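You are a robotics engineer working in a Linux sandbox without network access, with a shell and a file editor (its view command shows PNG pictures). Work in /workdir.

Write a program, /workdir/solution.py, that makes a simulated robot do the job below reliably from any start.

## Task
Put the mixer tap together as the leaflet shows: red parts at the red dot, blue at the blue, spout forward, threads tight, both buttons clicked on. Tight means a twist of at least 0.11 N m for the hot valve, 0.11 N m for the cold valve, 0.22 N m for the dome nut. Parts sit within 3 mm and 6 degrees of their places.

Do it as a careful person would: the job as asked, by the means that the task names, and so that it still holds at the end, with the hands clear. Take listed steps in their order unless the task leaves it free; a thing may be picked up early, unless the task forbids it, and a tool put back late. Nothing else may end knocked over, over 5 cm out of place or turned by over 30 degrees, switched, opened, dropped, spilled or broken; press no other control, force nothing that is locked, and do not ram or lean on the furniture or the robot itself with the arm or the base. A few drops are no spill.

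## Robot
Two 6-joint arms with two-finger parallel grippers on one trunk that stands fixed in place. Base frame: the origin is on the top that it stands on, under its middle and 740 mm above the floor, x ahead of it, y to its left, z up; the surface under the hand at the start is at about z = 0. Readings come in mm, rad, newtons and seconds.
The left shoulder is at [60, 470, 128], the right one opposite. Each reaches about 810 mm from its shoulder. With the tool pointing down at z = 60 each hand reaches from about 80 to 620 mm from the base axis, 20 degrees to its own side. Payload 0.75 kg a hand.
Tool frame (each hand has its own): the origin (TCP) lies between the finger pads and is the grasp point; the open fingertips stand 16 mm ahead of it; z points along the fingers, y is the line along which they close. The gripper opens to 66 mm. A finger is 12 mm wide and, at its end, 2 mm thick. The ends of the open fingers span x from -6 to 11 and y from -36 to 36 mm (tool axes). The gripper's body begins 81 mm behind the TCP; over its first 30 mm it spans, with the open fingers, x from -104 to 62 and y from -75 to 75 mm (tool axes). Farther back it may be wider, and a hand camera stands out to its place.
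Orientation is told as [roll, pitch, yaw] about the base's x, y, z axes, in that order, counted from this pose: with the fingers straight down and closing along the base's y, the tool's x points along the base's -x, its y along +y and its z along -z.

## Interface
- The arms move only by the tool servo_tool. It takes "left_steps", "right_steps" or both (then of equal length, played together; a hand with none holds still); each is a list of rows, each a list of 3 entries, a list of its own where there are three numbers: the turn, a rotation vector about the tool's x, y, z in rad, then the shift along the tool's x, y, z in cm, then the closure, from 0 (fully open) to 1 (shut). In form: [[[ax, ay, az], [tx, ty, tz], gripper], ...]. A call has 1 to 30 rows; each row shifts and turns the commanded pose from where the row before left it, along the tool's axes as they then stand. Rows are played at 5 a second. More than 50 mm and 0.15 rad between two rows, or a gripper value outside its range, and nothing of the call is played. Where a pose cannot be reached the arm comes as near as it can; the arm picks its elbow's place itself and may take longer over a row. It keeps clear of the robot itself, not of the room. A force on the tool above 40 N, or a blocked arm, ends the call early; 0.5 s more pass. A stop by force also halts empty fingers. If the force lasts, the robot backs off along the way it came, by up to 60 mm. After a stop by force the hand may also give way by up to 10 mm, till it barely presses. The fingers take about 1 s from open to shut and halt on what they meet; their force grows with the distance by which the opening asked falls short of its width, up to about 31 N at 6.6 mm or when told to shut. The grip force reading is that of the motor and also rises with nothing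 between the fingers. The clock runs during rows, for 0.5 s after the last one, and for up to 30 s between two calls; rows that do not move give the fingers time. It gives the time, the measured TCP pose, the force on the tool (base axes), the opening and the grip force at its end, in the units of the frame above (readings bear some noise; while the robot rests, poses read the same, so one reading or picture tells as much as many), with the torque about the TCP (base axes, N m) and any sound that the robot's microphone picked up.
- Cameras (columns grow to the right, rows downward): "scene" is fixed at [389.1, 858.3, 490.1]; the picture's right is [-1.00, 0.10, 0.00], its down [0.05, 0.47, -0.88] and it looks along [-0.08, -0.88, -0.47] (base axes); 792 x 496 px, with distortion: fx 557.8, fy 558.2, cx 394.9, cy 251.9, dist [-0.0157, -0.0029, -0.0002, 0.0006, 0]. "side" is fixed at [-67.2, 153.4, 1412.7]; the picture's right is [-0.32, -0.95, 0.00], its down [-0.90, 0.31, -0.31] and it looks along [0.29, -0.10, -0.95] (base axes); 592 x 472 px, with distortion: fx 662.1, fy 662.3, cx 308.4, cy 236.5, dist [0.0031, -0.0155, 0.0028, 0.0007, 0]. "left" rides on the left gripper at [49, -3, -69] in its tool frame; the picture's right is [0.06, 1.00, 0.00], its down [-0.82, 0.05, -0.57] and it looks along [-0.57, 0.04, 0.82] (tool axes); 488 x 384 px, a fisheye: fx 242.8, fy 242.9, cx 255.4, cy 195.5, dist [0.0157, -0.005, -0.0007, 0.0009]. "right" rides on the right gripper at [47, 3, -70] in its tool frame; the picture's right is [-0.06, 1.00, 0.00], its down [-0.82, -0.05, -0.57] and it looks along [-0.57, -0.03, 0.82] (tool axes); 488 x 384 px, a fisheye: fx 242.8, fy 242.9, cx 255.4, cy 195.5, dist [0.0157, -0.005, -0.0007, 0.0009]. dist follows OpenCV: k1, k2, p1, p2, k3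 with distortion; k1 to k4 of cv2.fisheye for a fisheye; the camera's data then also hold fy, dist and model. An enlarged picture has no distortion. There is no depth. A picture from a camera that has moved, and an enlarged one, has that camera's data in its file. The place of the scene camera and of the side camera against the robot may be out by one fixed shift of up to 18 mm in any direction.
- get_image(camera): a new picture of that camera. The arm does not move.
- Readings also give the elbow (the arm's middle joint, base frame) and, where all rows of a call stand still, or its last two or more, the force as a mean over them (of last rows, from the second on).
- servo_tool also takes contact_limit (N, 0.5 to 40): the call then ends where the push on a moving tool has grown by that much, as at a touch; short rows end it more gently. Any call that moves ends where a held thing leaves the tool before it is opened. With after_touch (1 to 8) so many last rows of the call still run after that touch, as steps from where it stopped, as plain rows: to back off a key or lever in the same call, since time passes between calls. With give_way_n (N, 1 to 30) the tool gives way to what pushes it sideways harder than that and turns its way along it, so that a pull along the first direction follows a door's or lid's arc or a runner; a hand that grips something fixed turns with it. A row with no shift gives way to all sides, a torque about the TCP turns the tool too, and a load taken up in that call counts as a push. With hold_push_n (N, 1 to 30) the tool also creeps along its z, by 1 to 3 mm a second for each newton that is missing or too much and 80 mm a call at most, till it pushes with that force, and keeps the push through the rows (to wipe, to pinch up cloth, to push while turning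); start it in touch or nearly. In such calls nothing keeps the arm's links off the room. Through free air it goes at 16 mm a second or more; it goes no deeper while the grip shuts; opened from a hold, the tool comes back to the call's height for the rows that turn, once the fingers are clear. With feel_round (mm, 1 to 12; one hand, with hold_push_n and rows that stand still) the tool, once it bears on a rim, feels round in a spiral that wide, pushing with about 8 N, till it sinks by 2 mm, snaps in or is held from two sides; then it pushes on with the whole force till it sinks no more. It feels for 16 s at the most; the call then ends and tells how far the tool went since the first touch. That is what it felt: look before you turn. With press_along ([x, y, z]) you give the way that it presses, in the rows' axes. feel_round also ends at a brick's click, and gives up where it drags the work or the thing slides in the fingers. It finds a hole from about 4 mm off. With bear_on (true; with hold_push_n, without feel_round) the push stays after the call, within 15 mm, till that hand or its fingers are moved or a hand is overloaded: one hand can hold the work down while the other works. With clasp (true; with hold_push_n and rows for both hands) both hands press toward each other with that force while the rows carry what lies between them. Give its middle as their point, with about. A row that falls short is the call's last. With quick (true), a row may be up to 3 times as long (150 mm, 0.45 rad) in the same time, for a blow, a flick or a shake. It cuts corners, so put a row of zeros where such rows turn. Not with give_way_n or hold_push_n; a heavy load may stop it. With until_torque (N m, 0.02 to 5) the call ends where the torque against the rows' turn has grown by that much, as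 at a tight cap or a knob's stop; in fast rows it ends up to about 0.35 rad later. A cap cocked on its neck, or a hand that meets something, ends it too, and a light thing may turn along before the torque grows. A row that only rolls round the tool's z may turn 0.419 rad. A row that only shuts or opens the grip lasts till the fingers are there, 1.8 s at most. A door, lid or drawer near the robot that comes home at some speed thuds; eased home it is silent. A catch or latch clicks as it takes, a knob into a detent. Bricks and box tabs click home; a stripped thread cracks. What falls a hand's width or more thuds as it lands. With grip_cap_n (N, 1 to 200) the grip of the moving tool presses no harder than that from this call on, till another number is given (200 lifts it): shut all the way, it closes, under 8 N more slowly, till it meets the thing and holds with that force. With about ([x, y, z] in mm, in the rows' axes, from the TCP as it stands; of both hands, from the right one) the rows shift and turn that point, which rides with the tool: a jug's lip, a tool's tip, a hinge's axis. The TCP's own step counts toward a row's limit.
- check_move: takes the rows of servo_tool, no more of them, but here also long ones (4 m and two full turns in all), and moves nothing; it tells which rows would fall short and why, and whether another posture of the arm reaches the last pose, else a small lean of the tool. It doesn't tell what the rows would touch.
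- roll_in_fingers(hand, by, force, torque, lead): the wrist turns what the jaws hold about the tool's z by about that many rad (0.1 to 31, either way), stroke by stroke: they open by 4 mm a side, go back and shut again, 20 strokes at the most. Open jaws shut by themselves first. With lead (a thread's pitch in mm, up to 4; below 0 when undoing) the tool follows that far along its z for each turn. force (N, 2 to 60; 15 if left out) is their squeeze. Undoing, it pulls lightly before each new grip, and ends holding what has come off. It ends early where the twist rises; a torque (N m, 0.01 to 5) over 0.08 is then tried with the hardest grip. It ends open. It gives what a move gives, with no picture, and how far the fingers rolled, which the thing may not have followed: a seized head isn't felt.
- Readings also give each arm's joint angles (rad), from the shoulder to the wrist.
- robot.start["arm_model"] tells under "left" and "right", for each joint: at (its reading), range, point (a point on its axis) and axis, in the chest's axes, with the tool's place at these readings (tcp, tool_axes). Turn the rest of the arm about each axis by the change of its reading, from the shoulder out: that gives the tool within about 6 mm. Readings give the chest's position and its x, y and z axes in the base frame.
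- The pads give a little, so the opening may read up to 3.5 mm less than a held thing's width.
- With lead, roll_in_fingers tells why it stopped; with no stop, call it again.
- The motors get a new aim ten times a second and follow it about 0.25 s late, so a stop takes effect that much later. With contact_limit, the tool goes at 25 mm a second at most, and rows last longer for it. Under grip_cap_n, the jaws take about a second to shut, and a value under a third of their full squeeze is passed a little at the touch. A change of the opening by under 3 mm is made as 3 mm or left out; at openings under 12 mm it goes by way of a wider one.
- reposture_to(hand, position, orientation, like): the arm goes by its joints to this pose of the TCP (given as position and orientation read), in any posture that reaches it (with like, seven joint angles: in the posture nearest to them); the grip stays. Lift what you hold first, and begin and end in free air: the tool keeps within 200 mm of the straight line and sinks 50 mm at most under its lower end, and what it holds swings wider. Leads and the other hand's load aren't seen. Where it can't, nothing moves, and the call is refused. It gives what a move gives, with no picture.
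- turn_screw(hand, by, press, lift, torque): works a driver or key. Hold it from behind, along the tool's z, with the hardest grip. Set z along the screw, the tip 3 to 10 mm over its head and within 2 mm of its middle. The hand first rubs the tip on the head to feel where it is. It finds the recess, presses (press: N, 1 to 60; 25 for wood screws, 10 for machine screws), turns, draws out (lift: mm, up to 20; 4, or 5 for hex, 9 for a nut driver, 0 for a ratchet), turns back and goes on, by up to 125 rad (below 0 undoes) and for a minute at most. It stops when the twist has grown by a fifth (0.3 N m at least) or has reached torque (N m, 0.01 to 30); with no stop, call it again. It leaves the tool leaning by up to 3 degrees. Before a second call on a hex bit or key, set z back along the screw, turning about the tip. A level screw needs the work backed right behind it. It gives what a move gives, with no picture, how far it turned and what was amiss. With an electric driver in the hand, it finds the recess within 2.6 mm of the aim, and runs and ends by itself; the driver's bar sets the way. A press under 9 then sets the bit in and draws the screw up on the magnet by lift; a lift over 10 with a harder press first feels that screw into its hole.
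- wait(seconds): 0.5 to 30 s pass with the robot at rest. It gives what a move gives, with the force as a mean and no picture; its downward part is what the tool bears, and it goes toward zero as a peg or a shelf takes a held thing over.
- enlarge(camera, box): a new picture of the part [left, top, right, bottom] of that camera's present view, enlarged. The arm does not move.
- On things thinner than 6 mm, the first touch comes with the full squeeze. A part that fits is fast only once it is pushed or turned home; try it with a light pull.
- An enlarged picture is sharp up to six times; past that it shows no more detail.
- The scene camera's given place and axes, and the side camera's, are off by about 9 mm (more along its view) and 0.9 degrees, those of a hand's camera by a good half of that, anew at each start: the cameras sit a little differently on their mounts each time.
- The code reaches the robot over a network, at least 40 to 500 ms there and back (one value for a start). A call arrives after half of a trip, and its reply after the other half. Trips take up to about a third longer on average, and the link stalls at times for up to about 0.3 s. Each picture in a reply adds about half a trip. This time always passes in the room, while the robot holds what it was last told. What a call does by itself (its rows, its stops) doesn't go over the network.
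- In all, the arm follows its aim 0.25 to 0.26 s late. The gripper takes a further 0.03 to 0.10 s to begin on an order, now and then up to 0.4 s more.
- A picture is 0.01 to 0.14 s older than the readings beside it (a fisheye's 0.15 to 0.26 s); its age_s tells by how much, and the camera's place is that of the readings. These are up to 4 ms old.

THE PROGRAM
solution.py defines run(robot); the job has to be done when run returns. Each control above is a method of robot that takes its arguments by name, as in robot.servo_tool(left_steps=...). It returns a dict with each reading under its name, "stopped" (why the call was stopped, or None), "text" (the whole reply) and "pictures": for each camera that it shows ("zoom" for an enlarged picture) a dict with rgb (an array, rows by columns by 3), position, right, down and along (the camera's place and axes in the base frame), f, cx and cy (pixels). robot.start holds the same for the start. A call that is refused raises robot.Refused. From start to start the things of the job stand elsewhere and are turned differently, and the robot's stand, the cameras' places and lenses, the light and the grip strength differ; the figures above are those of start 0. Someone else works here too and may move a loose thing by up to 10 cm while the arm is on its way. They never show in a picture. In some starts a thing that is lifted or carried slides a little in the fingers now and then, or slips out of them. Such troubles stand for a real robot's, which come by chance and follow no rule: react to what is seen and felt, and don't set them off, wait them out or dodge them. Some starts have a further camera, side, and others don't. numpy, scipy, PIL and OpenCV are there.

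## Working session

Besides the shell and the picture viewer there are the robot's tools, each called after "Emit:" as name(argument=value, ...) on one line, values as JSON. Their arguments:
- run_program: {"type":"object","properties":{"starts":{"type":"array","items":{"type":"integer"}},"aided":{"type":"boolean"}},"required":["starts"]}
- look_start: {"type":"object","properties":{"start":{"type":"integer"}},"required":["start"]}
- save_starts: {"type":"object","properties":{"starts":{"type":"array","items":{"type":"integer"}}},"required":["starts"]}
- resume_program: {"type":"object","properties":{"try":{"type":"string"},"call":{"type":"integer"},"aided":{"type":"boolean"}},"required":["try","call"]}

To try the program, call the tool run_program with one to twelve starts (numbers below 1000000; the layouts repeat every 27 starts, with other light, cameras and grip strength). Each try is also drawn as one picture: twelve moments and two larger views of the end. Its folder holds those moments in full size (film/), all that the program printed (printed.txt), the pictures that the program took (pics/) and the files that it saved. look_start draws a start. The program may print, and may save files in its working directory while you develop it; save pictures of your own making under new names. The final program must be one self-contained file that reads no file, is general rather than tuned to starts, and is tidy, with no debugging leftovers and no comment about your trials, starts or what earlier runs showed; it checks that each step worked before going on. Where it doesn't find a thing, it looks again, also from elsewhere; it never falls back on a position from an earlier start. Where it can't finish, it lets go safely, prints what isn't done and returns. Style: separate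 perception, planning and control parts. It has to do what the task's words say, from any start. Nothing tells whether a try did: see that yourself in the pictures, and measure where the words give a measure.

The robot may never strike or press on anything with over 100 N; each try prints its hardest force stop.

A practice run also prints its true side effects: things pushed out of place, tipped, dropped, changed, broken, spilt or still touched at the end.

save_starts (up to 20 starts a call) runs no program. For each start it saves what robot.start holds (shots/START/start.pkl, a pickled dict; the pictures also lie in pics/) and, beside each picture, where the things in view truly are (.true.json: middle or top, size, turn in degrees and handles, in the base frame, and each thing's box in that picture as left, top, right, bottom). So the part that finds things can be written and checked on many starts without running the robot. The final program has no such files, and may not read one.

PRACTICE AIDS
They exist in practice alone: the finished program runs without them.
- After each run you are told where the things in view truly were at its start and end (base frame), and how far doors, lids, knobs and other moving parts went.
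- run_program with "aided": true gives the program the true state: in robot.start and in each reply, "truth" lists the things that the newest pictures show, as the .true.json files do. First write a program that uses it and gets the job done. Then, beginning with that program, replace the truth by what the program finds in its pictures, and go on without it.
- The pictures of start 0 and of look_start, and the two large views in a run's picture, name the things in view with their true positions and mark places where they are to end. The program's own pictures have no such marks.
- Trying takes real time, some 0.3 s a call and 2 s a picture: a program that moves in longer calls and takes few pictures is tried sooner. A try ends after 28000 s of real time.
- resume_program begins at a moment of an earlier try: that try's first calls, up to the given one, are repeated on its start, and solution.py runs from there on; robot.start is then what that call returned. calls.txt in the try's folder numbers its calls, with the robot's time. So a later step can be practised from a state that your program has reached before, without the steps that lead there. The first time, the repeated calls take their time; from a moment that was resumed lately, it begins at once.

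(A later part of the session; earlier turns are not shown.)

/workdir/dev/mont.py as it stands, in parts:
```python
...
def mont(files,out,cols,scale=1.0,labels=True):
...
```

Emit:
run_program(starts=[0])

```text
start 0: the program ran to its end; ended at 15 s after 16 calls; force stops 0; side effects: none; picture: runs/004_start0/film.png
truly, at the start (base frame, mm): tap body middle [351.0, -45.0, 68.0], turned 176.0 degrees; valve shroud middle [483.0, 418.0, 22.0], turned 69.0 degrees; cross handle middle [109.0, 223.0, 10.0], turned 141.0 degrees; glide ring middle [471.0, 351.0, 19.0], turned -81.0 degrees; valve shroud middle [534.0, -214.0, 18.0], turned 171.0 degrees; cross handle middle [129.0, -228.0, 10.0], turned 26.0 degrees; glide ring middle [480.0, -381.0, 19.0], turned -90.0 degrees; check valve middle [382.0, 186.0, 32.0], turned -9.0 degrees; swivel spout middle [359.0, -405.0, 22.0], turned -41.0 degrees; hot valve middle [533.0, 334.0, 19.0], turned -159.0 degrees; hot button middle [281.0, 399.0, 15.0], turned 45.0 degrees; cold valve middle [331.0, -369.0, 19.0], turned -36.0 degrees; cold button middle [216.0, -388.0, 15.0], turned 83.0 degrees; dome nut middle [382.0, 370.0, 25.0], turned 47.0 degrees; drying board middle [375.0, -345.0, 21.0], turned -90.0 degrees; drying board middle [374.0, 298.0, 10.0], turned -81.0 degrees
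truly, at the end (base frame, mm): tap body middle [351.0, -45.0, 68.0], turned 176.0 degrees; valve shroud middle [483.0, 418.0, 22.0], turned 69.0 degrees; cross handle middle [109.0, 223.0, 10.0], turned 141.0 degrees; glide ring middle [471.0, 351.0, 19.0], turned -81.0 degrees; valve shroud middle [534.0, -214.0, 18.0], turned 171.0 degrees; cross handle middle [129.0, -228.0, 10.0], turned 26.0 degrees; glide ring middle [480.0, -381.0, 19.0], turned -90.0 degrees; check valve middle [382.0, 186.0, 32.0], turned -9.0 degrees; swivel spout middle [359.0, -405.0, 22.0], turned -41.0 degrees; hot valve middle [533.0, 334.0, 19.0], turned -159.0 degrees; hot button middle [281.0, 399.0, 15.0], turned 45.0 degrees; cold valve middle [331.0, -369.0, 19.0], turned -36.0 degrees; cold button middle [216.0, -388.0, 15.0], turned 83.0 degrees; dome nut middle [382.0, 370.0, 25.0], turned 47.0 degrees; drying board middle [375.0, -345.0, 21.0], turned -90.0 degrees; drying board middle [374.0, 298.0, 10.0], turned -81.0 degrees
on', 'left_orientation', 'left_force', 'left_ft_torque', 'left_width', 'left_grip_force', 'left_joint angles', 'left_elbow', 'right_position', 'right_orientation', 'right_force', 'right_ft_torque', 'right_width', 'right_grip_force', 'right_joint angles', 'right_elbow', "left joints allow a turn about the tool's z of", "right joints allow a turn about the tool's z of", 'chest position', 'chest axes', 'pictures']) dict_keys([])
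1.468153715133667 time_s: 12.7
left_position: [278.8, 137.6, 275.5]
left_orientation: [0.023, 0.016, -0.003]
left_force: [4.2, -7.1, 4.2]
left_mean force: [4.7, -7.68, 3.99]
left_ft_torque: [0.16, 0.02, 0.01]
left_width: 65.9
left_grip_force: 0.1
left_joint angles: [0.988, 0.171, 0.0, 1.192, 0.0, 1.806, 0.984]
left_elbow: [119.9, 377.9, 413.2]
right_position: [320.3, -136.4, 202.2]
right_orientation: [-0.023, 0.019, 0.004]
right_force: [5.2, 6.7, 1.9]
right_mean force: [5.68, 6.96, 2.14]
right_ft_torque: [-0.14, 0.09, 0.02]
right_width: 65.9
right_grip_force: 0.0
right_joint angles: [0.908, 0.239, 0.0, 1.342, 0.002, 1.59, 0.902]
right_elbow: [139.0, -368.0, 404.9]
chest position: [0.1, -0.1, 127.9]
chest axes: [[1.0, 0.0, 0.0], [0.0, 1.0, 0.0], [0.0, 0.0, 1.0]]
0.6944406032562256 taken dict_keys(['stopped', 'text', 'taken', 'pictures'])
0.6288769245147705 1.22 times; it has an f, cx and cy of its own dict_keys(['stopped', 'text', '1.22 times; it has an f, cx and cy of its own', 'pictures'])
0.23344993591308594 {'stopped': None, 'text': 'right hand would fall short: row 1 (row 1: the arm is stretched; short by 141.0 mm and 0.0 rad; no clear posture reaches the last pose from here)', 'right hand would fall short': 'row 1 (row 1: the arm is stretched; short by 141.0 mm and 0.0 rad; no clear posture reaches the last pose from here)', 'pictures': {}}
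1.2788944244384766 time_s: 14.9
left_position: [278.7, 137.8, 275.6]
left_orientation: [0.023, 0.016, -0.003]
left_force: [3.3, -6.4, 2.9]
left_ft_torque: [0.14, 0.05, -0.01]
left_width: 65.9
left_grip_force: 0.1
left_joint angles: [0.988, 0.171, 0.0, 1.194, 0.002, 1.805, 0.984]
left_elbow: [119.8, 378.9, 414.1]
right_position: [299.2, -198.6, 191.0]
right_orientation: [0.004, 0.026, 0.998]
right_force: [4.6, 6.4, 1.9]
right_ft_torque: [-0.11, 0.11, -0.02]
right_width: 65.9
right_grip_force: 0.0
right_joint angles: [0.848, 0.033, 0.0, 1.656, 0.0, 1.48, -0.152]
right_elbow: [106.3, -418.0, 426.0]
chest position: [0.1, -0.1, 127.9]
chest axes: [[1.0, 0.0, 0.0], [0.0, 1.0, 0.0], [0.0, 0.0, 1.0]]
```

```bash
cd /workdir; head -c 6000 runs/004_start0/printed.txt; ls runs/004_start0/pics; cat runs/004_start0/calls.txt
```

```text
['Refused', 'start']
0.6565968990325928 time_s: 0.8
left_position: [277.4, 79.2, 278.1]
left_orientation: [0.014, 0.007, -0.005]
left_force: [0.5, -0.6, 1.8]
left_mean force: [-0.14, -0.49, 0.17]
left_ft_torque: [0.01, -0.07, 0.03]
left_width: 65.9
left_grip_force: 0.0
left_joint angles: [1.063, 0.375, 0.0, 0.881, 0.0, 1.901, 1.058]
left_elbow: [140.2, 325.1, 385.0]
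right_position: [325.2, -136.3, 267.3]
right_orientation: [-0.012, 0.009, 0.005]
right_force: [0.1, -1.7, -1.3]
right_mean force: [-1.21, -1.59, -0.77]
right_ft_torque: [-0.01, -0.04, 0.0]
right_width: 65.9
right_grip_force: 0.0
right_joint angles: [0.899, 0.267, 0.0, 1.084, 0.0, 1.806, 0.894]
right_elbow: [145.0, -363.0, 401.9]
right joints allow a turn about the tool's z of: [2.094, -3.84]
chest position: [0.1, -0.1, 127.9]
chest axes: [[1.0, 0.0, 0.0], [0.0, 1.0, 0.0], [0.0, 0.0, 1.0]]
dict_keys(['stopped', 'text', 'time_s', 'left_position', 'left_orientation', 'left_force', 'left_mean force', 'left_ft_torque', 'left_width', 'left_grip_force', 'left_joint angles', 'left_elbow', 'right_position', 'right_orientation', 'right_force', 'right_mean force', 'right_ft_torque', 'right_width', 'right_grip_force', 'right_joint angles', 'right_elbow', "right joints allow a turn about the tool's z of", 'chest position', 'chest axes', 'pictures']) dict_keys([])
0.8398408889770508 2.1 [325.2, -136.2, 267.3] [-0.012, 0.009, 0.005]
0.8686771392822266 3.3 [325.3, -136.2, 267.3] [-0.011, 0.009, 0.005]
0.9010739326477051 4.6 [325.3, -136.2, 267.4] [-0.011, 0.009, 0.005]
0.6938493251800537 5.4 [325.3, -136.2, 267.3] [-0.011, 0.009, 0.005] [2.4, 4.2, 3.7]
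1.0609209537506104 6.3 [325.2, -136.2, 267.3] [-0.011, 0.009, 0.005] [2.3, 3.7, 2.2]
0.6616115570068359 7.2 [324.8, -137.0, 265.3] [-0.016, 0.014, 0.004] [3.3, 5.2, 4.0]
0.6610333919525146 8.0 [323.3, -136.0, 264.1] [-0.019, 0.016, 0.003] [5.1, 5.6, 3.9]
0.6675148010253906 8.9 [323.2, -136.0, 264.0] [-0.019, 0.016, 0.003] [5.2, 6.6, 3.2]
0.6771342754364014 9.8 [321.9, -136.0, 263.3] [-0.021, 0.017, 0.003] [6.4, 7.3, 4.0]
0.9708032608032227 time_s: 11.0
left_position: [279.1, 137.3, 276.3]
left_orientation: [0.021, 0.014, -0.002]
left_force: [4.7, -7.7, 4.5]
left_ft_torque: [0.15, 0.05, 0.04]
left_width: 65.9
left_grip_force: 0.2
left_joint angles: [0.988, 0.173, 0.0, 1.189, 0.0, 1.806, 0.984]
left_elbow: [121.2, 377.8, 413.2]
right_position: [320.6, -136.2, 202.3]
right_orientation: [-0.023, 0.019, 0.004]
right_force: [4.5, 6.9, 2.3]
right_ft_torque: [-0.16, 0.08, 0.01]
right_width: 65.9
right_grip_force: 0.1
right_joint angles: [0.908, 0.241, 0.0, 1.34, 0.002, 1.592, 0.902]
right_elbow: [140.0, -368.0, 405.1]
left joints allow a turn about the tool's z of: [4.014, -1.92]
right joints allow a turn about the tool's z of: [2.094, -3.84]
chest position: [0.1, -0.1, 127.9]
chest axes: [[1.0, 0.0, 0.0], [0.0, 1.0, 0.0], [0.0, 0.0, 1.0]]
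dict_keys(['stopped', 'text', 'time_s', 'left_position', 'left_orientation', 'left_force', 'left_ft_torque', 'left_width', 'left_grip_force', 'left_joint angles', 'left_elbow', 'right_position', 'right_orientation', 'right_force', 'right_ft_torque', 'right_width', 'right_grip_force', 'right_joint angles', 'right_elbow', "left joints allow a turn about the tool's z of", "right joints allow a turn about the tool's z of", 'chest position', 'chest axes', 'pictures']) dict_keys([])
1.468153715133667 time_s: 12.7
left_position: [278.8, 137.6, 275.5]
left_orientation: [0.023, 0.016, -0.003]
left_force: [4.2, -7.1, 4.2]
left_mean force: [4.7, -7.68, 3.99]
left_ft_torque: [0.16, 0.02, 0.01]
left_width: 65.9
left_grip_force: 0.1
left_joint angles: [0.988, 0.171, 0.0, 1.192, 0.0, 1.806, 0.984]
left_elbow: [119.9, 377.9, 413.2]
right_position: [320.3, -136.4, 202.2]
right_orientation: [-0.023, 0.019, 0.004]
right_force: [5.2, 6.7, 1.9]
right_mean force: [5.68, 6.96, 2.14]
right_ft_torque: [-0.14, 0.09, 0.02]
right_width: 65.9
right_grip_force: 0.0
right_joint angles: [0.908, 0.239, 0.0, 1.342, 0.002, 1.59, 0.902]
right_elbow: [139.0, -368.0, 404.9]
chest position: [0.1, -0.1, 127.9]
chest axes: [[1.0, 0.0, 0.0], [0.0, 1.0, 0.0], [0.0, 0.0, 1.0]]
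0.6944406032562256 taken dict_keys(['stopped', 'text', 'taken', 'pictures'])
0.6288769245147705 1.22 times; it has an f, cx and cy of its own dict_keys(['stopped', 'text', '1.22 times; it has an f, cx and cy of its own', 'pictures'])
0.23344993591308594 {'stopped': None, 'text': 'right hand would fall short: row 1 (row 1: the arm is stretched; short by 141.0 mm and 0.0 rad; no clear posture reaches the last pose from here)', 'right hand would fall short': 'row 1 (row 1: the arm is stretched; short by 141.0 mm and 0.0 rad; no clear posture reaches the last pose from here)', 'pictures': {}}
1.2788944244384766 time_s: 14.9
left_position: [278.7, 137.8, 275.6]
left_orientation: [0.023, 0.016, -0.003]
left_force: [3.3, -6.4, 2.9]
left_ft_torque: [0.14, 0.05, -0.01]
left_width: 65.9
left_grip_force: 0.1
left_joint angles: [0.988, 0.171, 0.0, 1.194, 0.002, 1.805, 0.984]
left_elbow: [119.8, 378.9, 414.1]
right_position: [299.2, -198.6, 191.0]
right_orientation: [0.004, 0.026, 0.998]
right_force: [4.6, 6.4, 1.9]
right_ft_torque: [-0.11, 0.11, -0.02]
right_width: 65.9
right_grip_force: 0.0
right_joint angles: [0.848, 0.033, 0.0, 1.656, 0.0, 1.48, -0.152]
right_elbow: [106.3, -418.0, 426.0]
chest position: [0.1, -0.1, 127.9]
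chest axes: [[1.0, 0.0, 0.0], [0.0, 1.0, 0.0], [0.0, 0.0, 1.0]]
000_left.json
000_left.png
000_right.json
000_right.png
000_scene.json
000_scene.png
000_side.json
000_side.png
015_right.json
015_right.png
016_zoom.json
016_zoom.png
1 0.8 s servo_tool
2 2.1 s servo_tool
3 3.3 s servo_tool
4 4.6 s servo_tool
5 5.4 s servo_tool
6 6.3 s servo_tool
7 7.2 s servo_tool
8 8.0 s servo_tool
9 8.9 s servo_tool
10 9.8 s servo_tool
11 11.0 s servo_tool
12 12.7 s wait
13 12.8 s get_image
14 13.0 s enlarge
15 13.3 s check_move
16 14.9 s reposture_to
```

```bash
cd /workdir; cat > dev/lib0.py <<'E'
import numpy as np, pickle, time, cv2
from scipy.spatial.transform import Rotation as Rot
R0=np.diag([-1.,1.,-1.])
def rot(v): return Rot.from_rotvec(v).as_matrix()
def rv(R): return Rot.from_matrix(R).as_rotvec()
def T(R=np.eye(3),p=(0,0,0)):
    M=np.eye(4); M[:3,:3]=R; M[:3,3]=p; return M
def inv(M): return T(M[:3,:3].T,-M[:3,:3].T@M[:3,3])
def pose(p,rpy): return T(Rot.from_euler('xyz',rpy).as_matrix()@R0,p)
def rpy(M): return Rot.from_matrix(M[:3,:3]@R0).as_euler('xyz')
def read(r,h): return pose(r[h+'_position'],r[h+'_orientation'])
J=[0,1,3,4,5,6]
class Kin:
    def __init__(s,start,h):
        m=start['arm_model'][h]; c=np.array(start['chest position']); c=np.array([0,0,128.])
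        s.at=np.array(m['at'])[J]; s.rng=np.array(m['range'])[J]
        s.pt=np.array(m['point'])[J]+c; s.ax=np.array(m['axis'])[J]; s.ax/=np.linalg.norm(s.ax,axis=1)[:,None]
        s.M=T(Rot.from_matrix(np.array(m['tool_axes']).T).as_matrix(),np.array(m['tcp'])+c)
    def fk(s,q,jac=False):
        A=np.eye(4); P=[];X=[]
        for i in range(6):
            P.append(A[:3,:3]@s.pt[i]+A[:3,3]); X.append(A[:3,:3]@s.ax[i])
            R=rot(s.ax[i]*(q[i]-s.at[i])); A=A@T(R,s.pt[i]-R@s.pt[i])
        A=A@s.M
        if not jac: return A
        P=np.array(P);X=np.array(X)
        return A,np.vstack([np.cross(X,A[:3,3]-P).T,X.T])
    def ik(s,M,q):
        q=np.array(q,float)
        for k in range(50):
            A,Jm=s.fk(q,True); e=np.r_[M[:3,3]-A[:3,3],200*rv(M[:3,:3]@A[:3,:3].T)]
            if np.abs(e).max()<1e-4: break
            Jm[3:]*=200
            d=np.linalg.solve(Jm.T@Jm+1*np.eye(6),Jm.T@e); q+=d*min(1,0.4/np.abs(d).max())
        return q
def rows(A,B,g,mm=40,rad=0.13,n=1):
    d=np.linalg.norm(B[:3,3]-A[:3,3]); w=rv(A[:3,:3].T@B[:3,:3])
    n=max(n,int(np.ceil(d/mm)),int(np.ceil(np.linalg.norm(w)/rad)))
    out=[];C=A
    for k in range(1,n+1):
        N=T(A[:3,:3]@rot(w*k/n),A[:3,3]+(B[:3,3]-A[:3,3])*k/n); D=inv(C)@N
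        out.append([rv(D[:3,:3]).tolist(),(D[:3,3]/10).tolist(),g]); C=N
    return out
class Bot:
    def __init__(s,robot):
        s.robot=robot; s.r=robot.start; s.log=[]
        s.cmd={h:read(s.r,h) for h in('left','right')}; s.g={'left':0,'right':0}
        s.kin={h:Kin(robot.start,h) for h in s.cmd} if 'arm_model' in robot.start else None
    def q(s,h): return np.array(s.r[h+'_joint angles'])[J]
    def go(s,kw={},mm=40,n=1,hold=0,**tg):
        R={h:rows(s.cmd[h],M,s.g[h],mm,n=n) for h,M in tg.items()}; N=max(len(x) for x in R.values())
        R={h:rows(s.cmd[h],M,s.g[h],mm,n=N)+[[[0,0,0],[0,0,0],s.g[h]]]*hold for h,M in tg.items()}
        for k in range(0,N+hold,30):
            s.r=s.robot.servo_tool(**{h+'_steps':x[k:k+30] for h,x in R.items()},**kw)
            if s.r['stopped']: print('STOPPED',s.r['stopped']); break
        s.cmd.update(tg); s.note('go')
        return s.r
    def note(s,k,**x): s.log.append(dict(kind=k,cmd=dict(s.cmd),r={a:b for a,b in s.r.items() if a not in('pictures','text')},**x))
    def pic(s,cam,box=None,tag=None):
        r=s.robot.get_image(camera=cam) if box is None else s.robot.enlarge(camera=cam,box=[int(b) for b in box])
        p=list(r['pictures'].values())[0]; s.note('pic',cam=cam,pic=p,box=box,tag=tag,truth=r.get('truth')); return p
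    def save(s): pickle.dump(dict(start=dict(s.robot.start),log=s.log),open('log.pkl','wb'))
def project(p,X):
    X=np.atleast_2d(X); C=(X-p['position'])@np.array([p['right'],p['down'],p['along']]).T
    if p.get('model')=='fisheye':
        r=np.hypot(C[:,0],C[:,1])+1e-9; th=np.arctan2(r,C[:,2]); k=p['dist']; t2=th*th
        d=th*(1+t2*(k[0]+t2*(k[1]+t2*(k[2]+t2*k[3]))))/r
        x,y=C[:,0]*d,C[:,1]*d
    else:
        x,y=C[:,0]/C[:,2],C[:,1]/C[:,2]
        if 'dist' in p:
            k=p['dist']; r2=x*x+y*y; s=1+r2*(k[0]+r2*(k[1]+r2*k[4]))
            x,y=x*s+2*k[2]*x*y+k[3]*(r2+2*x*x),y*s+k[2]*(r2+2*y*y)+2*k[3]*x*y
    return np.c_[p['f']*x+p['cx'],p.get('fy',p['f'])*y+p['cy']]
def campose(p): return T(Rot.from_matrix(np.array([p['right'],p['down'],p['along']]).T).as_matrix(),p['position'])
E
cat > solution.py <<'E'
import sys; sys.path.insert(0,'/workdir/dev')
from lib0 import *
def run(robot):
    b=Bot(robot); H=('left','right')
    b.go(left=pose([300,100,200],[0,0,0]),right=pose([300,-250,120],[0,0,0.5]))
    q0={h:b.kin[h].ik(b.cmd[h],b.q(h)) for h in H}
    # all joints swept together in small steps
    seq=list(np.arange(0,0.03,0.002))+list(np.arange(0.03,-0.03,-0.002))+list(np.arange(-0.03,0.01,0.002))
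    sc=np.array([1,1,1,2,2,2])
    for d in seq:
        b.go(**{h:b.kin[h].fk(q0[h]+d*sc) for h in H},hold=1)
    rng=np.random.default_rng(0)
    for k in range(60):
        b.go(**{h:b.kin[h].fk(q0[h]+rng.normal(size=6)*0.015*sc) for h in H},hold=1,n=2)
    b.save()
E
```

```text
(no output)
```

Emit:
run_program(starts=[0,1])

```text
start 0: the program ran to its end; ended at 148 s after 126 calls; force stops 0; side effects: none; picture: runs/005_start0/film.png
truly, at the start (base frame, mm): tap body middle [351.0, -45.0, 68.0], turned 176.0 degrees; valve shroud middle [483.0, 418.0, 22.0], turned 69.0 degrees; cross handle middle [109.0, 223.0, 10.0], turned 141.0 degrees; glide ring middle [471.0, 351.0, 19.0], turned -81.0 degrees; valve shroud middle [534.0, -214.0, 18.0], turned 171.0 degrees; cross handle middle [129.0, -228.0, 10.0], turned 26.0 degrees; glide ring middle [480.0, -381.0, 19.0], turned -90.0 degrees; check valve middle [382.0, 186.0, 32.0], turned -9.0 degrees; swivel spout middle [359.0, -405.0, 22.0], turned -41.0 degrees; hot valve middle [533.0, 334.0, 19.0], turned -159.0 degrees; hot button middle [281.0, 399.0, 15.0], turned 45.0 degrees; cold valve middle [331.0, -369.0, 19.0], turned -36.0 degrees; cold button middle [216.0, -388.0, 15.0], turned 83.0 degrees; dome nut middle [382.0, 370.0, 25.0], turned 47.0 degrees; drying board middle [375.0, -345.0, 21.0], turned -90.0 degrees; drying board middle [374.0, 298.0, 10.0], turned -81.0 degrees
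truly, at the end (base frame, mm): tap body middle [351.0, -45.0, 68.0], turned 176.0 degrees; valve shroud middle [483.0, 418.0, 22.0], turned 69.0 degrees; cross handle middle [109.0, 223.0, 10.0], turned 141.0 degrees; glide ring middle [471.0, 351.0, 19.0], turned -81.0 degrees; valve shroud middle [534.0, -214.0, 18.0], turned 171.0 degrees; cross handle middle [129.0, -228.0, 10.0], turned 26.0 degrees; glide ring middle [480.0, -381.0, 19.0], turned -90.0 degrees; check valve middle [382.0, 186.0, 32.0], turned -9.0 degrees; swivel spout middle [359.0, -405.0, 22.0], turned -41.0 degrees; hot valve middle [533.0, 334.0, 19.0], turned -159.0 degrees; hot button middle [281.0, 399.0, 15.0], turned 45.0 degrees; cold valve middle [331.0, -369.0, 19.0], turned -36.0 degrees; cold button middle [216.0, -388.0, 15.0], turned 83.0 degrees; dome nut middle [382.0, 370.0, 25.0], turned 47.0 degrees; drying board middle [375.0, -345.0, 21.0], turned -90.0 degrees; drying board middle [374.0, 298.0, 10.0], turned -81.0 degrees

start 1: the program ran to its end; ended at 177 s after 126 calls; force stops 0; side effects: none; picture: runs/005_start1/film.png
truly, at the start (base frame, mm): tap body middle [397.0, -119.0, 68.0], turned 9.0 degrees; valve shroud middle [494.0, 420.0, 18.0], turned 31.0 degrees; cross handle middle [264.0, 168.0, 18.0], turned 57.0 degrees; glide ring middle [480.0, 321.0, 19.0], turned -90.0 degrees; valve shroud middle [396.0, -330.0, 22.0], turned 148.0 degrees; cross handle middle [90.0, -290.0, 10.0], turned -124.0 degrees; glide ring middle [495.0, -376.0, 19.0], turned -88.0 degrees; check valve middle [534.0, 153.0, 24.0], turned -153.0 degrees; swivel spout middle [370.0, -469.0, 33.0], turned -168.0 degrees; hot valve middle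 [412.0, 379.0, 19.0], turned 38.0 degrees; hot button middle [75.0, 326.0, 7.0], turned 82.0 degrees; cold valve middle [330.0, -273.0, 19.0], turned 130.0 degrees; cold button middle [275.0, -290.0, 15.0], turned -163.0 degrees; dome nut middle [476.0, 227.0, 25.0], turned -62.0 degrees; drying board middle [375.0, 285.0, 10.0], turned -90.0 degrees; drying board middle [388.0, -345.0, 21.0], turned -88.0 degrees
truly, at the end (base frame, mm): tap body middle [397.0, -119.0, 68.0], turned 9.0 degrees; valve shroud middle [494.0, 420.0, 18.0], turned 31.0 degrees; cross handle middle [264.0, 168.0, 18.0], turned 57.0 degrees; glide ring middle [480.0, 321.0, 19.0], turned -90.0 degrees; valve shroud middle [396.0, -330.0, 22.0], turned 148.0 degrees; cross handle middle [90.0, -290.0, 10.0], turned -124.0 degrees; glide ring middle [495.0, -376.0, 19.0], turned -88.0 degrees; check valve middle [534.0, 153.0, 24.0], turned -153.0 degrees; swivel spout middle [370.0, -469.0, 33.0], turned -168.0 degrees; hot valve middle [412.0, 379.0, 19.0], turned 38.0 degrees; hot button middle [75.0, 326.0, 7.0], turned 82.0 degrees; cold valve middle [330.0, -273.0, 19.0], turned 130.0 degrees; cold button middle [275.0, -290.0, 15.0], turned -163.0 degrees; dome nut middle [476.0, 227.0, 25.0], turned -62.0 degrees; drying board middle [388.0, -345.0, 21.0], turned -88.0 degrees; drying board middle [375.0, 285.0, 10.0], turned -90.0 degrees
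```

```bash
cd /workdir; cat > dev/plot.py <<'E'
import cv2,numpy as np
COL=[(200,0,0),(0,0,220),(0,150,0),(150,0,150),(0,140,200),(120,120,0)]
def panel(series,title='',w=380,h=260,line=True):
    im=np.full((h,w,3),255,np.uint8)
    xs=np.concatenate([s[0] for s in series]); ys=np.concatenate([s[1] for s in series])
    x0,x1,y0,y1=xs.min(),xs.max()+1e-9,ys.min(),ys.max()+1e-9
    f=lambda x,y:(int(35+(x-x0)/(x1-x0)*(w-45)),int(h-20-(y-y0)/(y1-y0)*(h-40)))
    if y0<0<y1: cv2.line(im,f(x0,0),f(x1,0),(200,200,200))
    if x0<0<x1: cv2.line(im,f(0,y0),f(0,y1),(200,200,200))
    for k,s in enumerate(series):
        P=[f(x,y) for x,y in zip(s[0],s[1])]
        for p in P: cv2.circle(im,p,2,COL[k%6],-1)
        if line and (len(s)<3 or s[2]):
            for a,b in zip(P,P[1:]): cv2.line(im,a,b,COL[k%6])
    for t,p in((title,(60,12)),(f'{y1:.3g}',(0,24)),(f'{y0:.3g}',(0,h-20)),(f'{x0:.3g}',(30,h-4)),(f'{x1:.3g}',(w-45,h-4))): cv2.putText(im,t,p,0,0.4,(0,0,0),1)
    return im
def grid(P,cols,out):
    while len(P)%cols: P.append(np.full_like(P[0],255))
    cv2.imwrite(out,np.vstack([np.hstack(P[i:i+cols]) for i in range(0,len(P),cols)]))
E
cat > tmp/a1.py <<'E'
import sys; sys.path.insert(0,'dev')
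from lib0 import *; from plot import *
P=[]
for run,h in(('005_start0','left'),('005_start0','right'),('005_start1','right')):
    L=pickle.load(open(f'runs/{run}/log.pkl','rb')); K=Kin(L['start'],h)
    q=np.array([np.array(l['r'][h+'_joint angles'])[J] for l in L['log']])
    qp=np.array([K.ik(read(l['r'],h),qq) for l,qq in zip(L['log'],q)])
    qc=np.array([K.ik(l['cmd'][h],qq) for l,qq in zip(L['log'],q)])
    print(np.round((qp-q).mean(0)*1e3,2),np.round((qp-q).std(0)*1e3,2))
    for j in range(6):
        o=qc[0,j]; P.append(panel([((qc[:66,j]-o)*1e3,(qp[:66,j]-qc[:66,j])*1e3),((qc[66:,j]-qp[65:-1,j])*1e3,(qp[66:,j]-qc[66:,j])*1e3,False)],f'{run} {h} j{j}',w=320,h=240))
grid(P,6,'tmp/p.png')
E
python3 tmp/a1.py
```

```text
[-0.05  0.06 -0.59  0.04  0.44 -0.19] [0.67 0.75 1.14 0.88 1.08 0.88]
[ 0.09  0.04 -0.18 -0.12  0.13  0.02] [0.79 0.76 0.85 0.82 0.95 1.08]
[-0.07 -0.   -0.06  0.04  0.08  0.01] [0.78 0.82 0.96 0.8  1.02 1.13]
```

View /workdir/tmp/p.png

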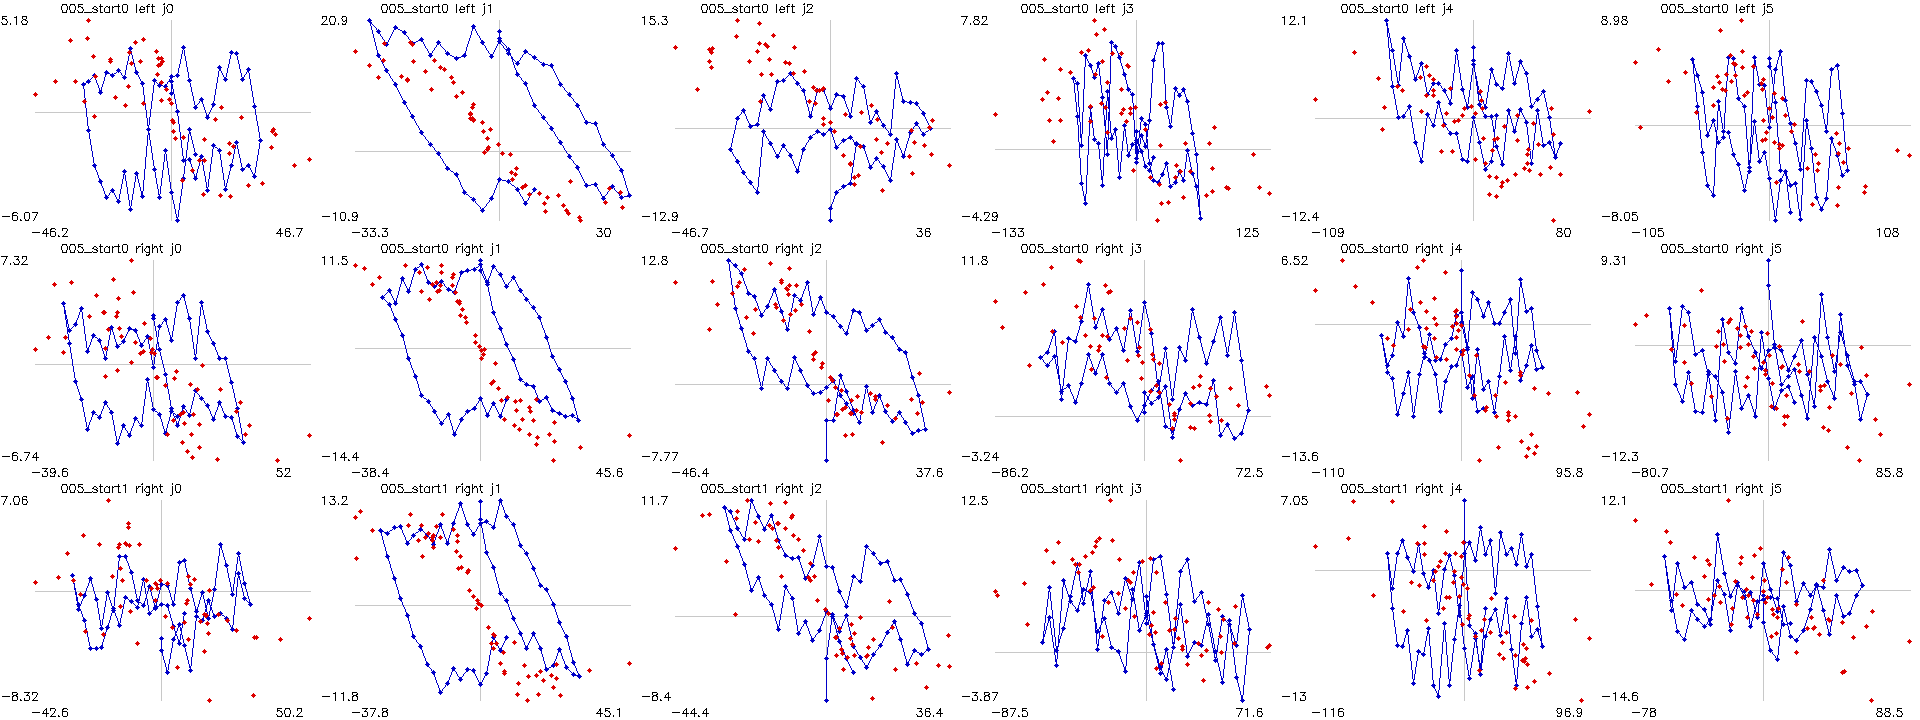

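```bash
cd /workdir; cat >> dev/lib0.py <<'E'
def zoom_on(b,cam,X,rad,tag=None):
    """enlarge around world point X, radius rad mm"""
    p=dict(b.robot.start['pictures'][cam]) if not hasattr(b,'pics0') else dict(b.pics0[cam])
    if cam in('left','right'):
        C=read(b.r,cam)@inv(read(b.start0,cam))@campose(p)
        p.update(position=C[:3,3],right=C[:3,0],down=C[:3,1],along=C[:3,2])
    u=project(p,np.array(X,float))[0]; r=rad*p['f']/np.linalg.norm(np.array(X)-p['position'])
    H,W=p['rgb'].shape[:2]
    box=[max(0,u[0]-r),max(0,u[1]-r),min(W,u[0]+r),min(H,u[1]+r)]
    if box[2]-box[0]<10 or box[3]-box[1]<10: return None
    return b.pic(cam,box,tag)
def view(X,dist,yaw,pitch=0,off=20):
    """tool pose whose camera sees X at dist, off degrees from the tool z"""
    M=pose([0,0,0],[0,pitch,yaw]); a=np.radians(off)
    d=np.array([49,0,-69.])+dist*np.array([-np.sin(a),0,np.cos(a)])
    M[:3,3]=np.array(X,float)-M[:3,:3]@d
    return M
def reach(b,h,M):
    q=b.kin[h].ik(M,b.q(h)); K=b.kin[h]
    return np.linalg.norm(K.fk(q)[:3,3]-M[:3,3])<1 and (q>K.rng[:,0]+0.02).all() and (q<K.rng[:,1]-0.02).all()
E
cat > solution.py <<'E'
import sys; sys.path.insert(0,'/workdir/dev')
from lib0 import *
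def run(robot):
    b=Bot(robot); b.start0=robot.start
    tr={}
    for t in robot.start['truth']: tr.setdefault(t['name'],[]).append(t)
    B=np.array(tr['tap body'][0]['centre']); B[2]=60
    park={'left':pose([200,330,260],[0,0,0]),'right':pose([200,-330,260],[0,0,0])}
    b.go(**park)
    for c in('scene','side'): b.pic(c); zoom_on(b,c,B,160,'body')
    a=np.radians(tr['tap body'][0]['yaw']); u=np.array([np.cos(a),np.sin(a),0])
    for k in(-1,0,1): zoom_on(b,'scene',B+k*90*u+[0,0,15*(k==0)],70,'bodyz')
    for h,s in(('right',1),('left',-1)):
        for yaw,pitch,dist in [(0.9,0,240),(0.4,0,240),(-0.1,0,240),(-0.7,0,240),(1.4,0,240),(2.0,0,240),(2.6,0,240),(1.4,-0.4,240),(0.9,-0.4,240),(0.3,-0.4,240),(0.9,-0.8,240),(1.3,-0.8,240),(0.9,0,320),(0.9,0.3,280),(0.9,0,240)]:
            M=view(B,dist,s*yaw,pitch)
            if not reach(b,h,M): print('skip',h,yaw,pitch); continue
            b.go(**{h:M},hold=2); b.pic(h,tag='body'); zoom_on(b,h,B,140,'bodyw')
            if pitch<-0.7 or (yaw in(0.4,1.4) and pitch==0):
                for k in(-1,0,1): zoom_on(b,h,B+k*85*u+[0,0,25*(k==0)],62,'bodyz')
        b.go(**{h:park[h]})
    b.save()
E
```

```text
(no output)
```

Emit:
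run_program(starts=[20], aided=true)

```text
start 20: the program ran to its end; ended at 72 s after 109 calls; force stops 0; side effects: none; picture: runs/006_start20/film.png
truly, at the start (base frame, mm): tap body middle [311.0, 5.0, 68.0], turned 179.0 degrees; valve shroud middle [413.0, 309.0, 22.0], turned -149.0 degrees; cross handle middle [302.0, 307.0, 18.0], turned 167.0 degrees; glide ring middle [488.0, 353.0, 19.0], turned -93.0 degrees; valve shroud middle [542.0, -360.0, 19.0], turned 179.0 degrees; cross handle middle [136.0, -255.0, 10.0], turned 157.0 degrees; glide ring middle [493.0, -270.0, 19.0], turned -87.0 degrees; check valve middle [474.0, 407.0, 32.0], turned -16.0 degrees; swivel spout middle [355.0, -323.0, 51.0], turned -87.0 degrees; hot valve middle [302.0, 198.0, 11.0], turned -118.0 degrees; hot button middle [184.0, 332.0, 7.0], turned 137.0 degrees; cold valve middle [425.0, -201.0, 19.0], turned -146.0 degrees; cold button middle [257.0, -172.0, 15.0], turned 24.0 degrees; dome nut middle [374.0, 230.0, 25.0], turned -47.0 degrees; drying board middle [386.0, -241.0, 21.0], turned -87.0 degrees; drying board middle [382.0, 322.0, 10.0], turned -93.0 degrees
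truly, at the end (base frame, mm): tap body middle [311.0, 5.0, 68.0], turned 179.0 degrees; valve shroud middle [413.0, 309.0, 22.0], turned -149.0 degrees; cross handle middle [302.0, 307.0, 18.0], turned 167.0 degrees; glide ring middle [488.0, 353.0, 19.0], turned -93.0 degrees; valve shroud middle [542.0, -360.0, 19.0], turned 179.0 degrees; cross handle middle [136.0, -255.0, 10.0], turned 157.0 degrees; glide ring middle [493.0, -270.0, 19.0], turned -87.0 degrees; check valve middle [474.0, 407.0, 32.0], turned -16.0 degrees; swivel spout middle [355.0, -323.0, 51.0], turned -87.0 degrees; hot valve middle [302.0, 198.0, 11.0], turned -118.0 degrees; hot button middle [184.0, 332.0, 7.0], turned 137.0 degrees; cold valve middle [425.0, -201.0, 19.0], turned -146.0 degrees; cold button middle [257.0, -172.0, 15.0], turned 24.0 degrees; dome nut middle [374.0, 230.0, 25.0], turned -47.0 degrees; drying board middle [382.0, 322.0, 10.0], turned -93.0 degrees; drying board middle [386.0, -241.0, 21.0], turned -87.0 degrees
skip right -0.7 0
skip right 2.6 0
skip right 0.9 0.3
skip left -0.7 0
skip left 0.9 0.3
```

```bash
cd /workdir; cat > tmp/a2.py <<'E'
import sys; sys.path.insert(0,'dev')
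from lib0 import *; from mont import mont
L=pickle.load(open('runs/006_start20/log.pkl','rb'))['log']
P=[l for l in L if l['kind']=='pic']
print([(i,l['cam'][0],l['tag']) for i,l in enumerate(P)])
def im(i):
    a=P[i]['pic']['rgb'][:,:,::-1].copy(); cv2.putText(a,str(i),(3,15),0,0.5,(0,255,255),1); return a
idx=[i for i,l in enumerate(P) if l['tag'] in('bodyw','bodyz') and l['cam']=='right']
mont([im(i) for i in idx[:20]],'tmp/m1.png',5,0.8)
E
python3 tmp/a2.py
```

```text
[(0, 's', None), (1, 's', 'body'), (2, 's', None), (3, 's', 'body'), (4, 's', 'bodyz'), (5, 's', 'bodyz'), (6, 's', 'bodyz'), (7, 'r', 'body'), (8, 'r', 'bodyw'), (9, 'r', 'body'), (10, 'r', 'bodyw'), (11, 'r', 'bodyz'), (12, 'r', 'bodyz'), (13, 'r', 'bodyz'), (14, 'r', 'body'), (15, 'r', 'bodyw'), (16, 'r', 'body'), (17, 'r', 'bodyw'), (18, 'r', 'bodyz'), (19, 'r', 'bodyz'), (20, 'r', 'bodyz'), (21, 'r', 'body'), (22, 'r', 'bodyw'), (23, 'r', 'body'), (24, 'r', 'bodyw'), (25, 'r', 'body'), (26, 'r', 'bodyw'), (27, 'r', 'body'), (28, 'r', 'bodyw'), (29, 'r', 'body'), (30, 'r', 'bodyw'), (31, 'r', 'bodyz'), (32, 'r', 'bodyz'), (33, 'r', 'bodyz'), (34, 'r', 'body'), (35, 'r', 'bodyw'), (36, 'r', 'bodyz'), (37, 'r', 'bodyz'), (38, 'r', 'bodyz'), (39, 'r', 'body'), (40, 'r', 'bodyw'), (41, 'r', 'body'), (42, 'r', 'bodyw'), (43, 'l', 'body'), (44, 'l', 'bodyw'), (45, 'l', 'body'), (46, 'l', 'bodyw'), (47, 'l', 'bodyz'), (48, 'l', 'bodyz'), (49, 'l', 'bodyz'), (50, 'l', 'body'), (51, 'l', 'bodyw'), (52, 'l', 'body'), (53, 'l', 'bodyw'), (54, 'l', 'bodyz'), (55, 'l', 'bodyz'), (56, 'l', 'bodyz'), (57, 'l', 'body'), (58, 'l', 'bodyw'), (59, 'l', 'body'), (60, 'l', 'bodyw'), (61, 'l', 'body'), (62, 'l', 'bodyw'), (63, 'l', 'body'), (64, 'l', 'bodyw'), (65, 'l', 'body'), (66, 'l', 'bodyw'), (67, 'l', 'body'),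 (68, 'l', 'bodyw'), (69, 'l', 'bodyz'), (70, 'l', 'bodyz'), (71, 'l', 'bodyz'), (72, 'l', 'body'), (73, 'l', 'bodyw'), (74, 'l', 'bodyz'), (75, 'l', 'bodyz'), (76, 'l', 'bodyz'), (77, 'l', 'body'), (78, 'l', 'bodyw'), (79, 'l', 'body'), (80, 'l', 'bodyw')]
```

View /workdir/tmp/m1.png

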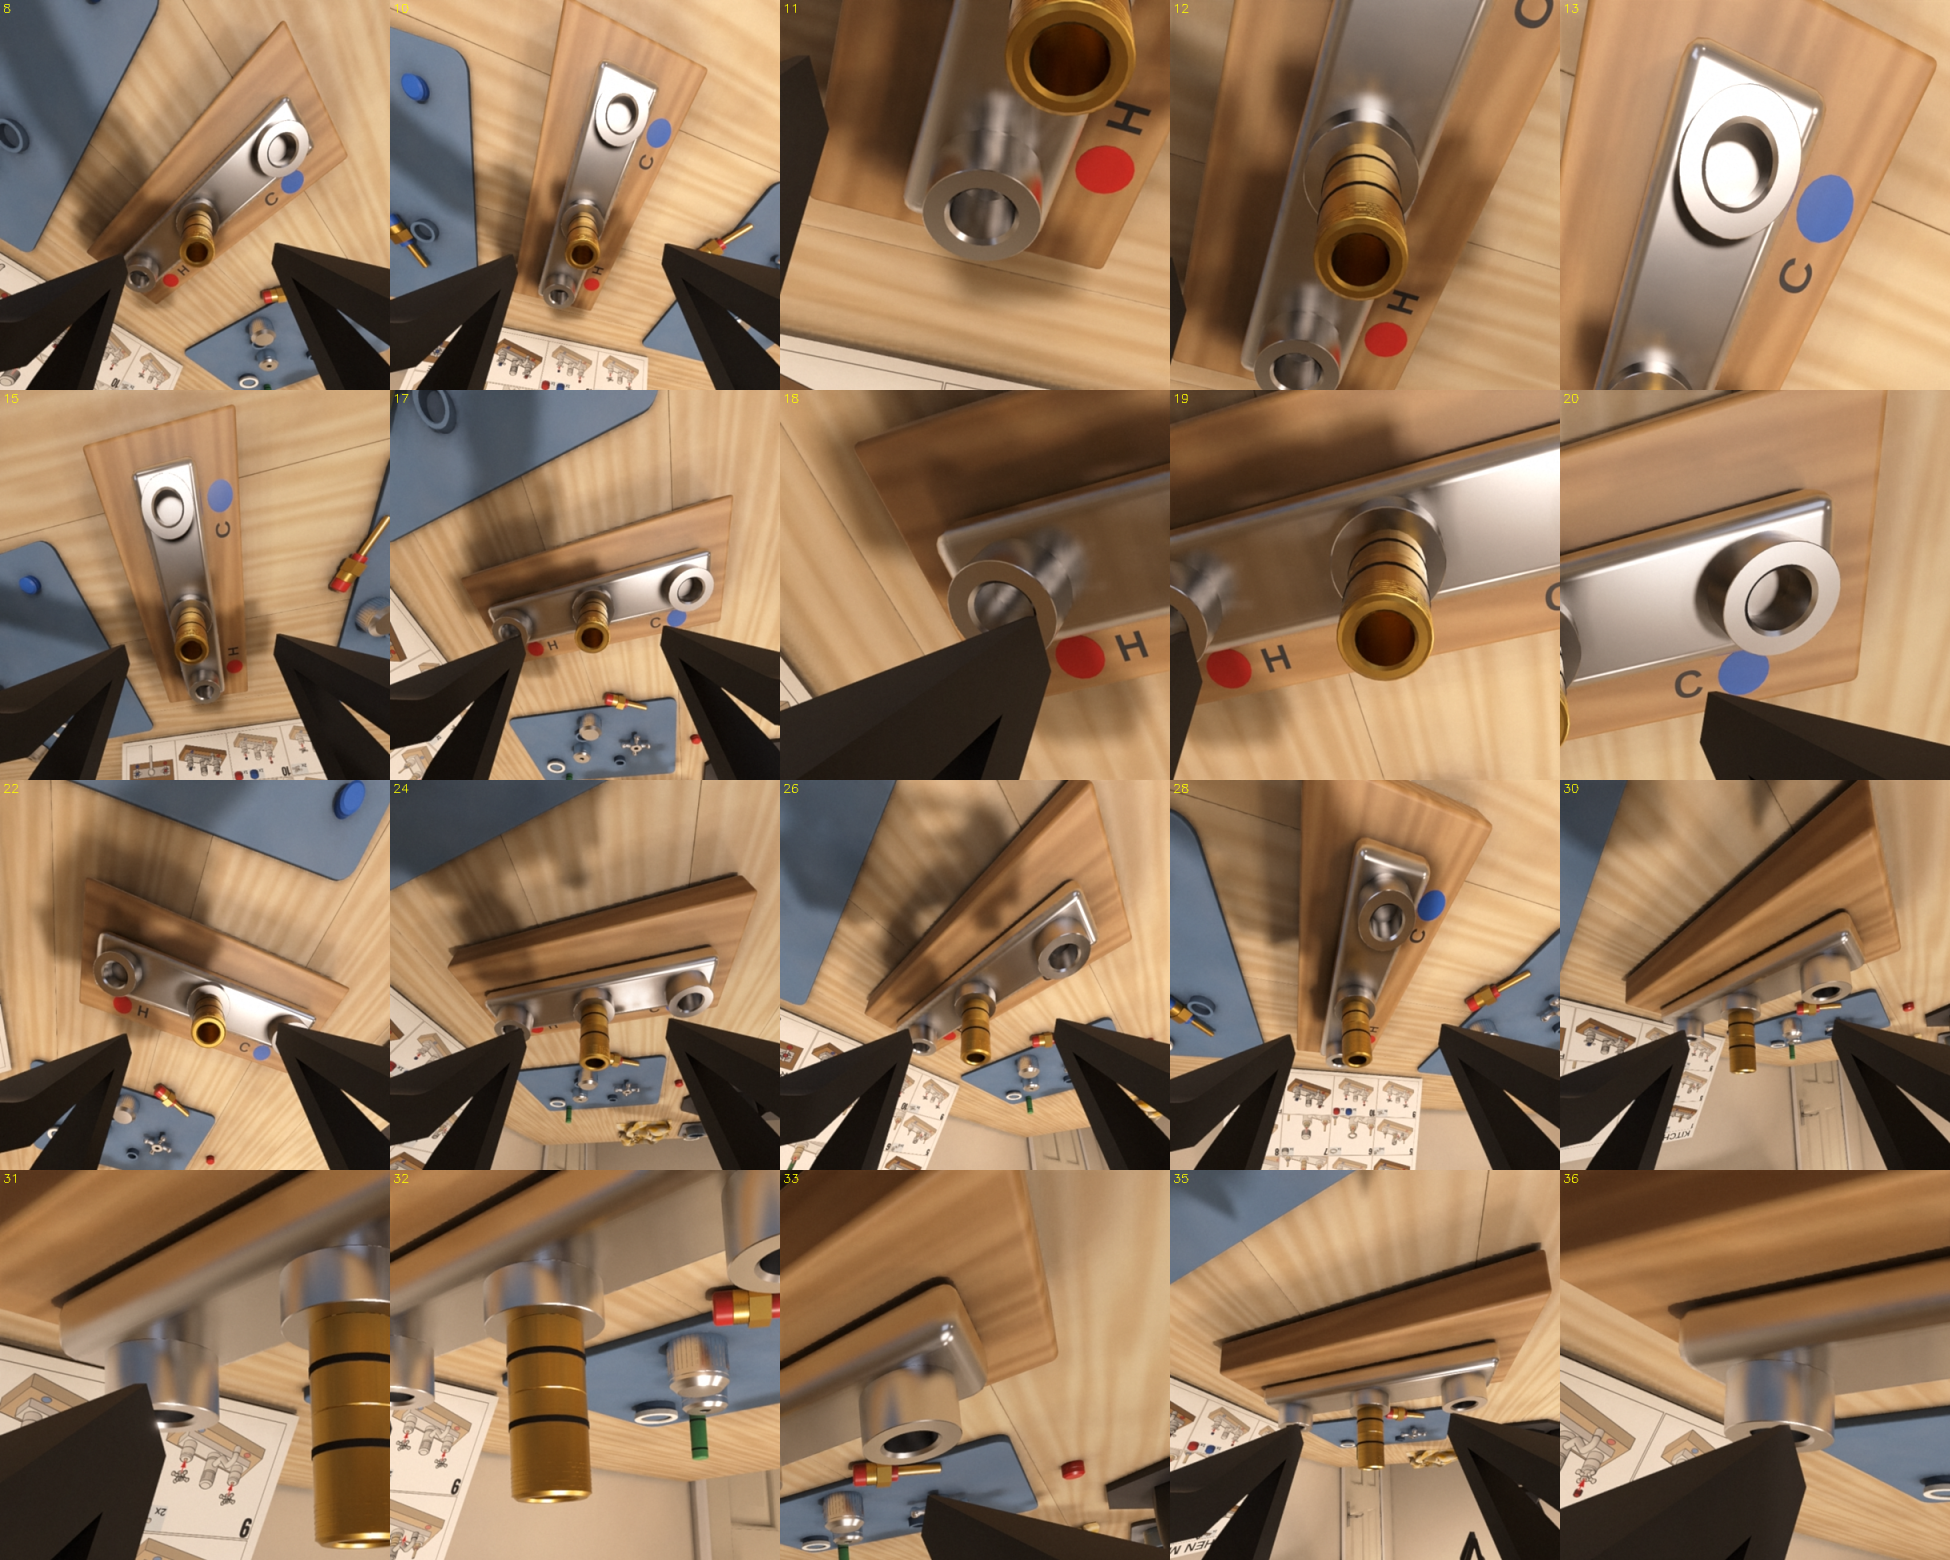

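```bash
cd /workdir; cat > solution.py <<'E'
import sys; sys.path.insert(0,'/workdir/dev')
from lib0 import *
def run(robot):
    b=Bot(robot); b.start0=robot.start
    things=[t for t in robot.start['truth'] if t['name'] not in('tap body','drying board','leaflet')]
    park={'left':pose([200,130,260],[0,0,0]),'right':pose([200,-130,260],[0,0,0])}
    b.go(**park)
    for t in things: zoom_on(b,'scene',t['centre'],max(t['size'])*0.7+20,t['name'])
    for t in things:
        X=np.array(t['centre']); h='left' if X[1]>0 else 'right'; s=1 if h=='left' else -1
        az=np.arctan2(X[1]-s*470,X[0]-60); big=t['name']=='swivel spout'
        for dy,pitch,dist in [(0,0,150),(0.8,0,150),(0,-0.5,170),(-0.6,-0.5,170),(0,-0.85,180)]:
            M=view(X,dist+90*big,az+dy,pitch,off=12)
            if M[2,3]<95: M[2,3]=95
            if not reach(b,h,M) or M[0,3]>520 and abs(M[1,3])<260: print('skip',t['name'],dy,pitch); continue
            U=b.cmd[h].copy()
            if np.linalg.norm(U[:2,3]-M[:2,3])>120:
                U[2,3]=200; b.go(**{h:U}); U=M.copy(); U[2,3]=200; b.go(**{h:U})
            b.go(**{h:M},hold=1); b.pic(h,tag='wide '+t['name']); zoom_on(b,h,X,max(t['size'])*0.6+18,t['name'])
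        U=b.cmd[h].copy(); U[2,3]=200; b.go(**{h:U})
    b.save()
E
```

```text
(no output)
```

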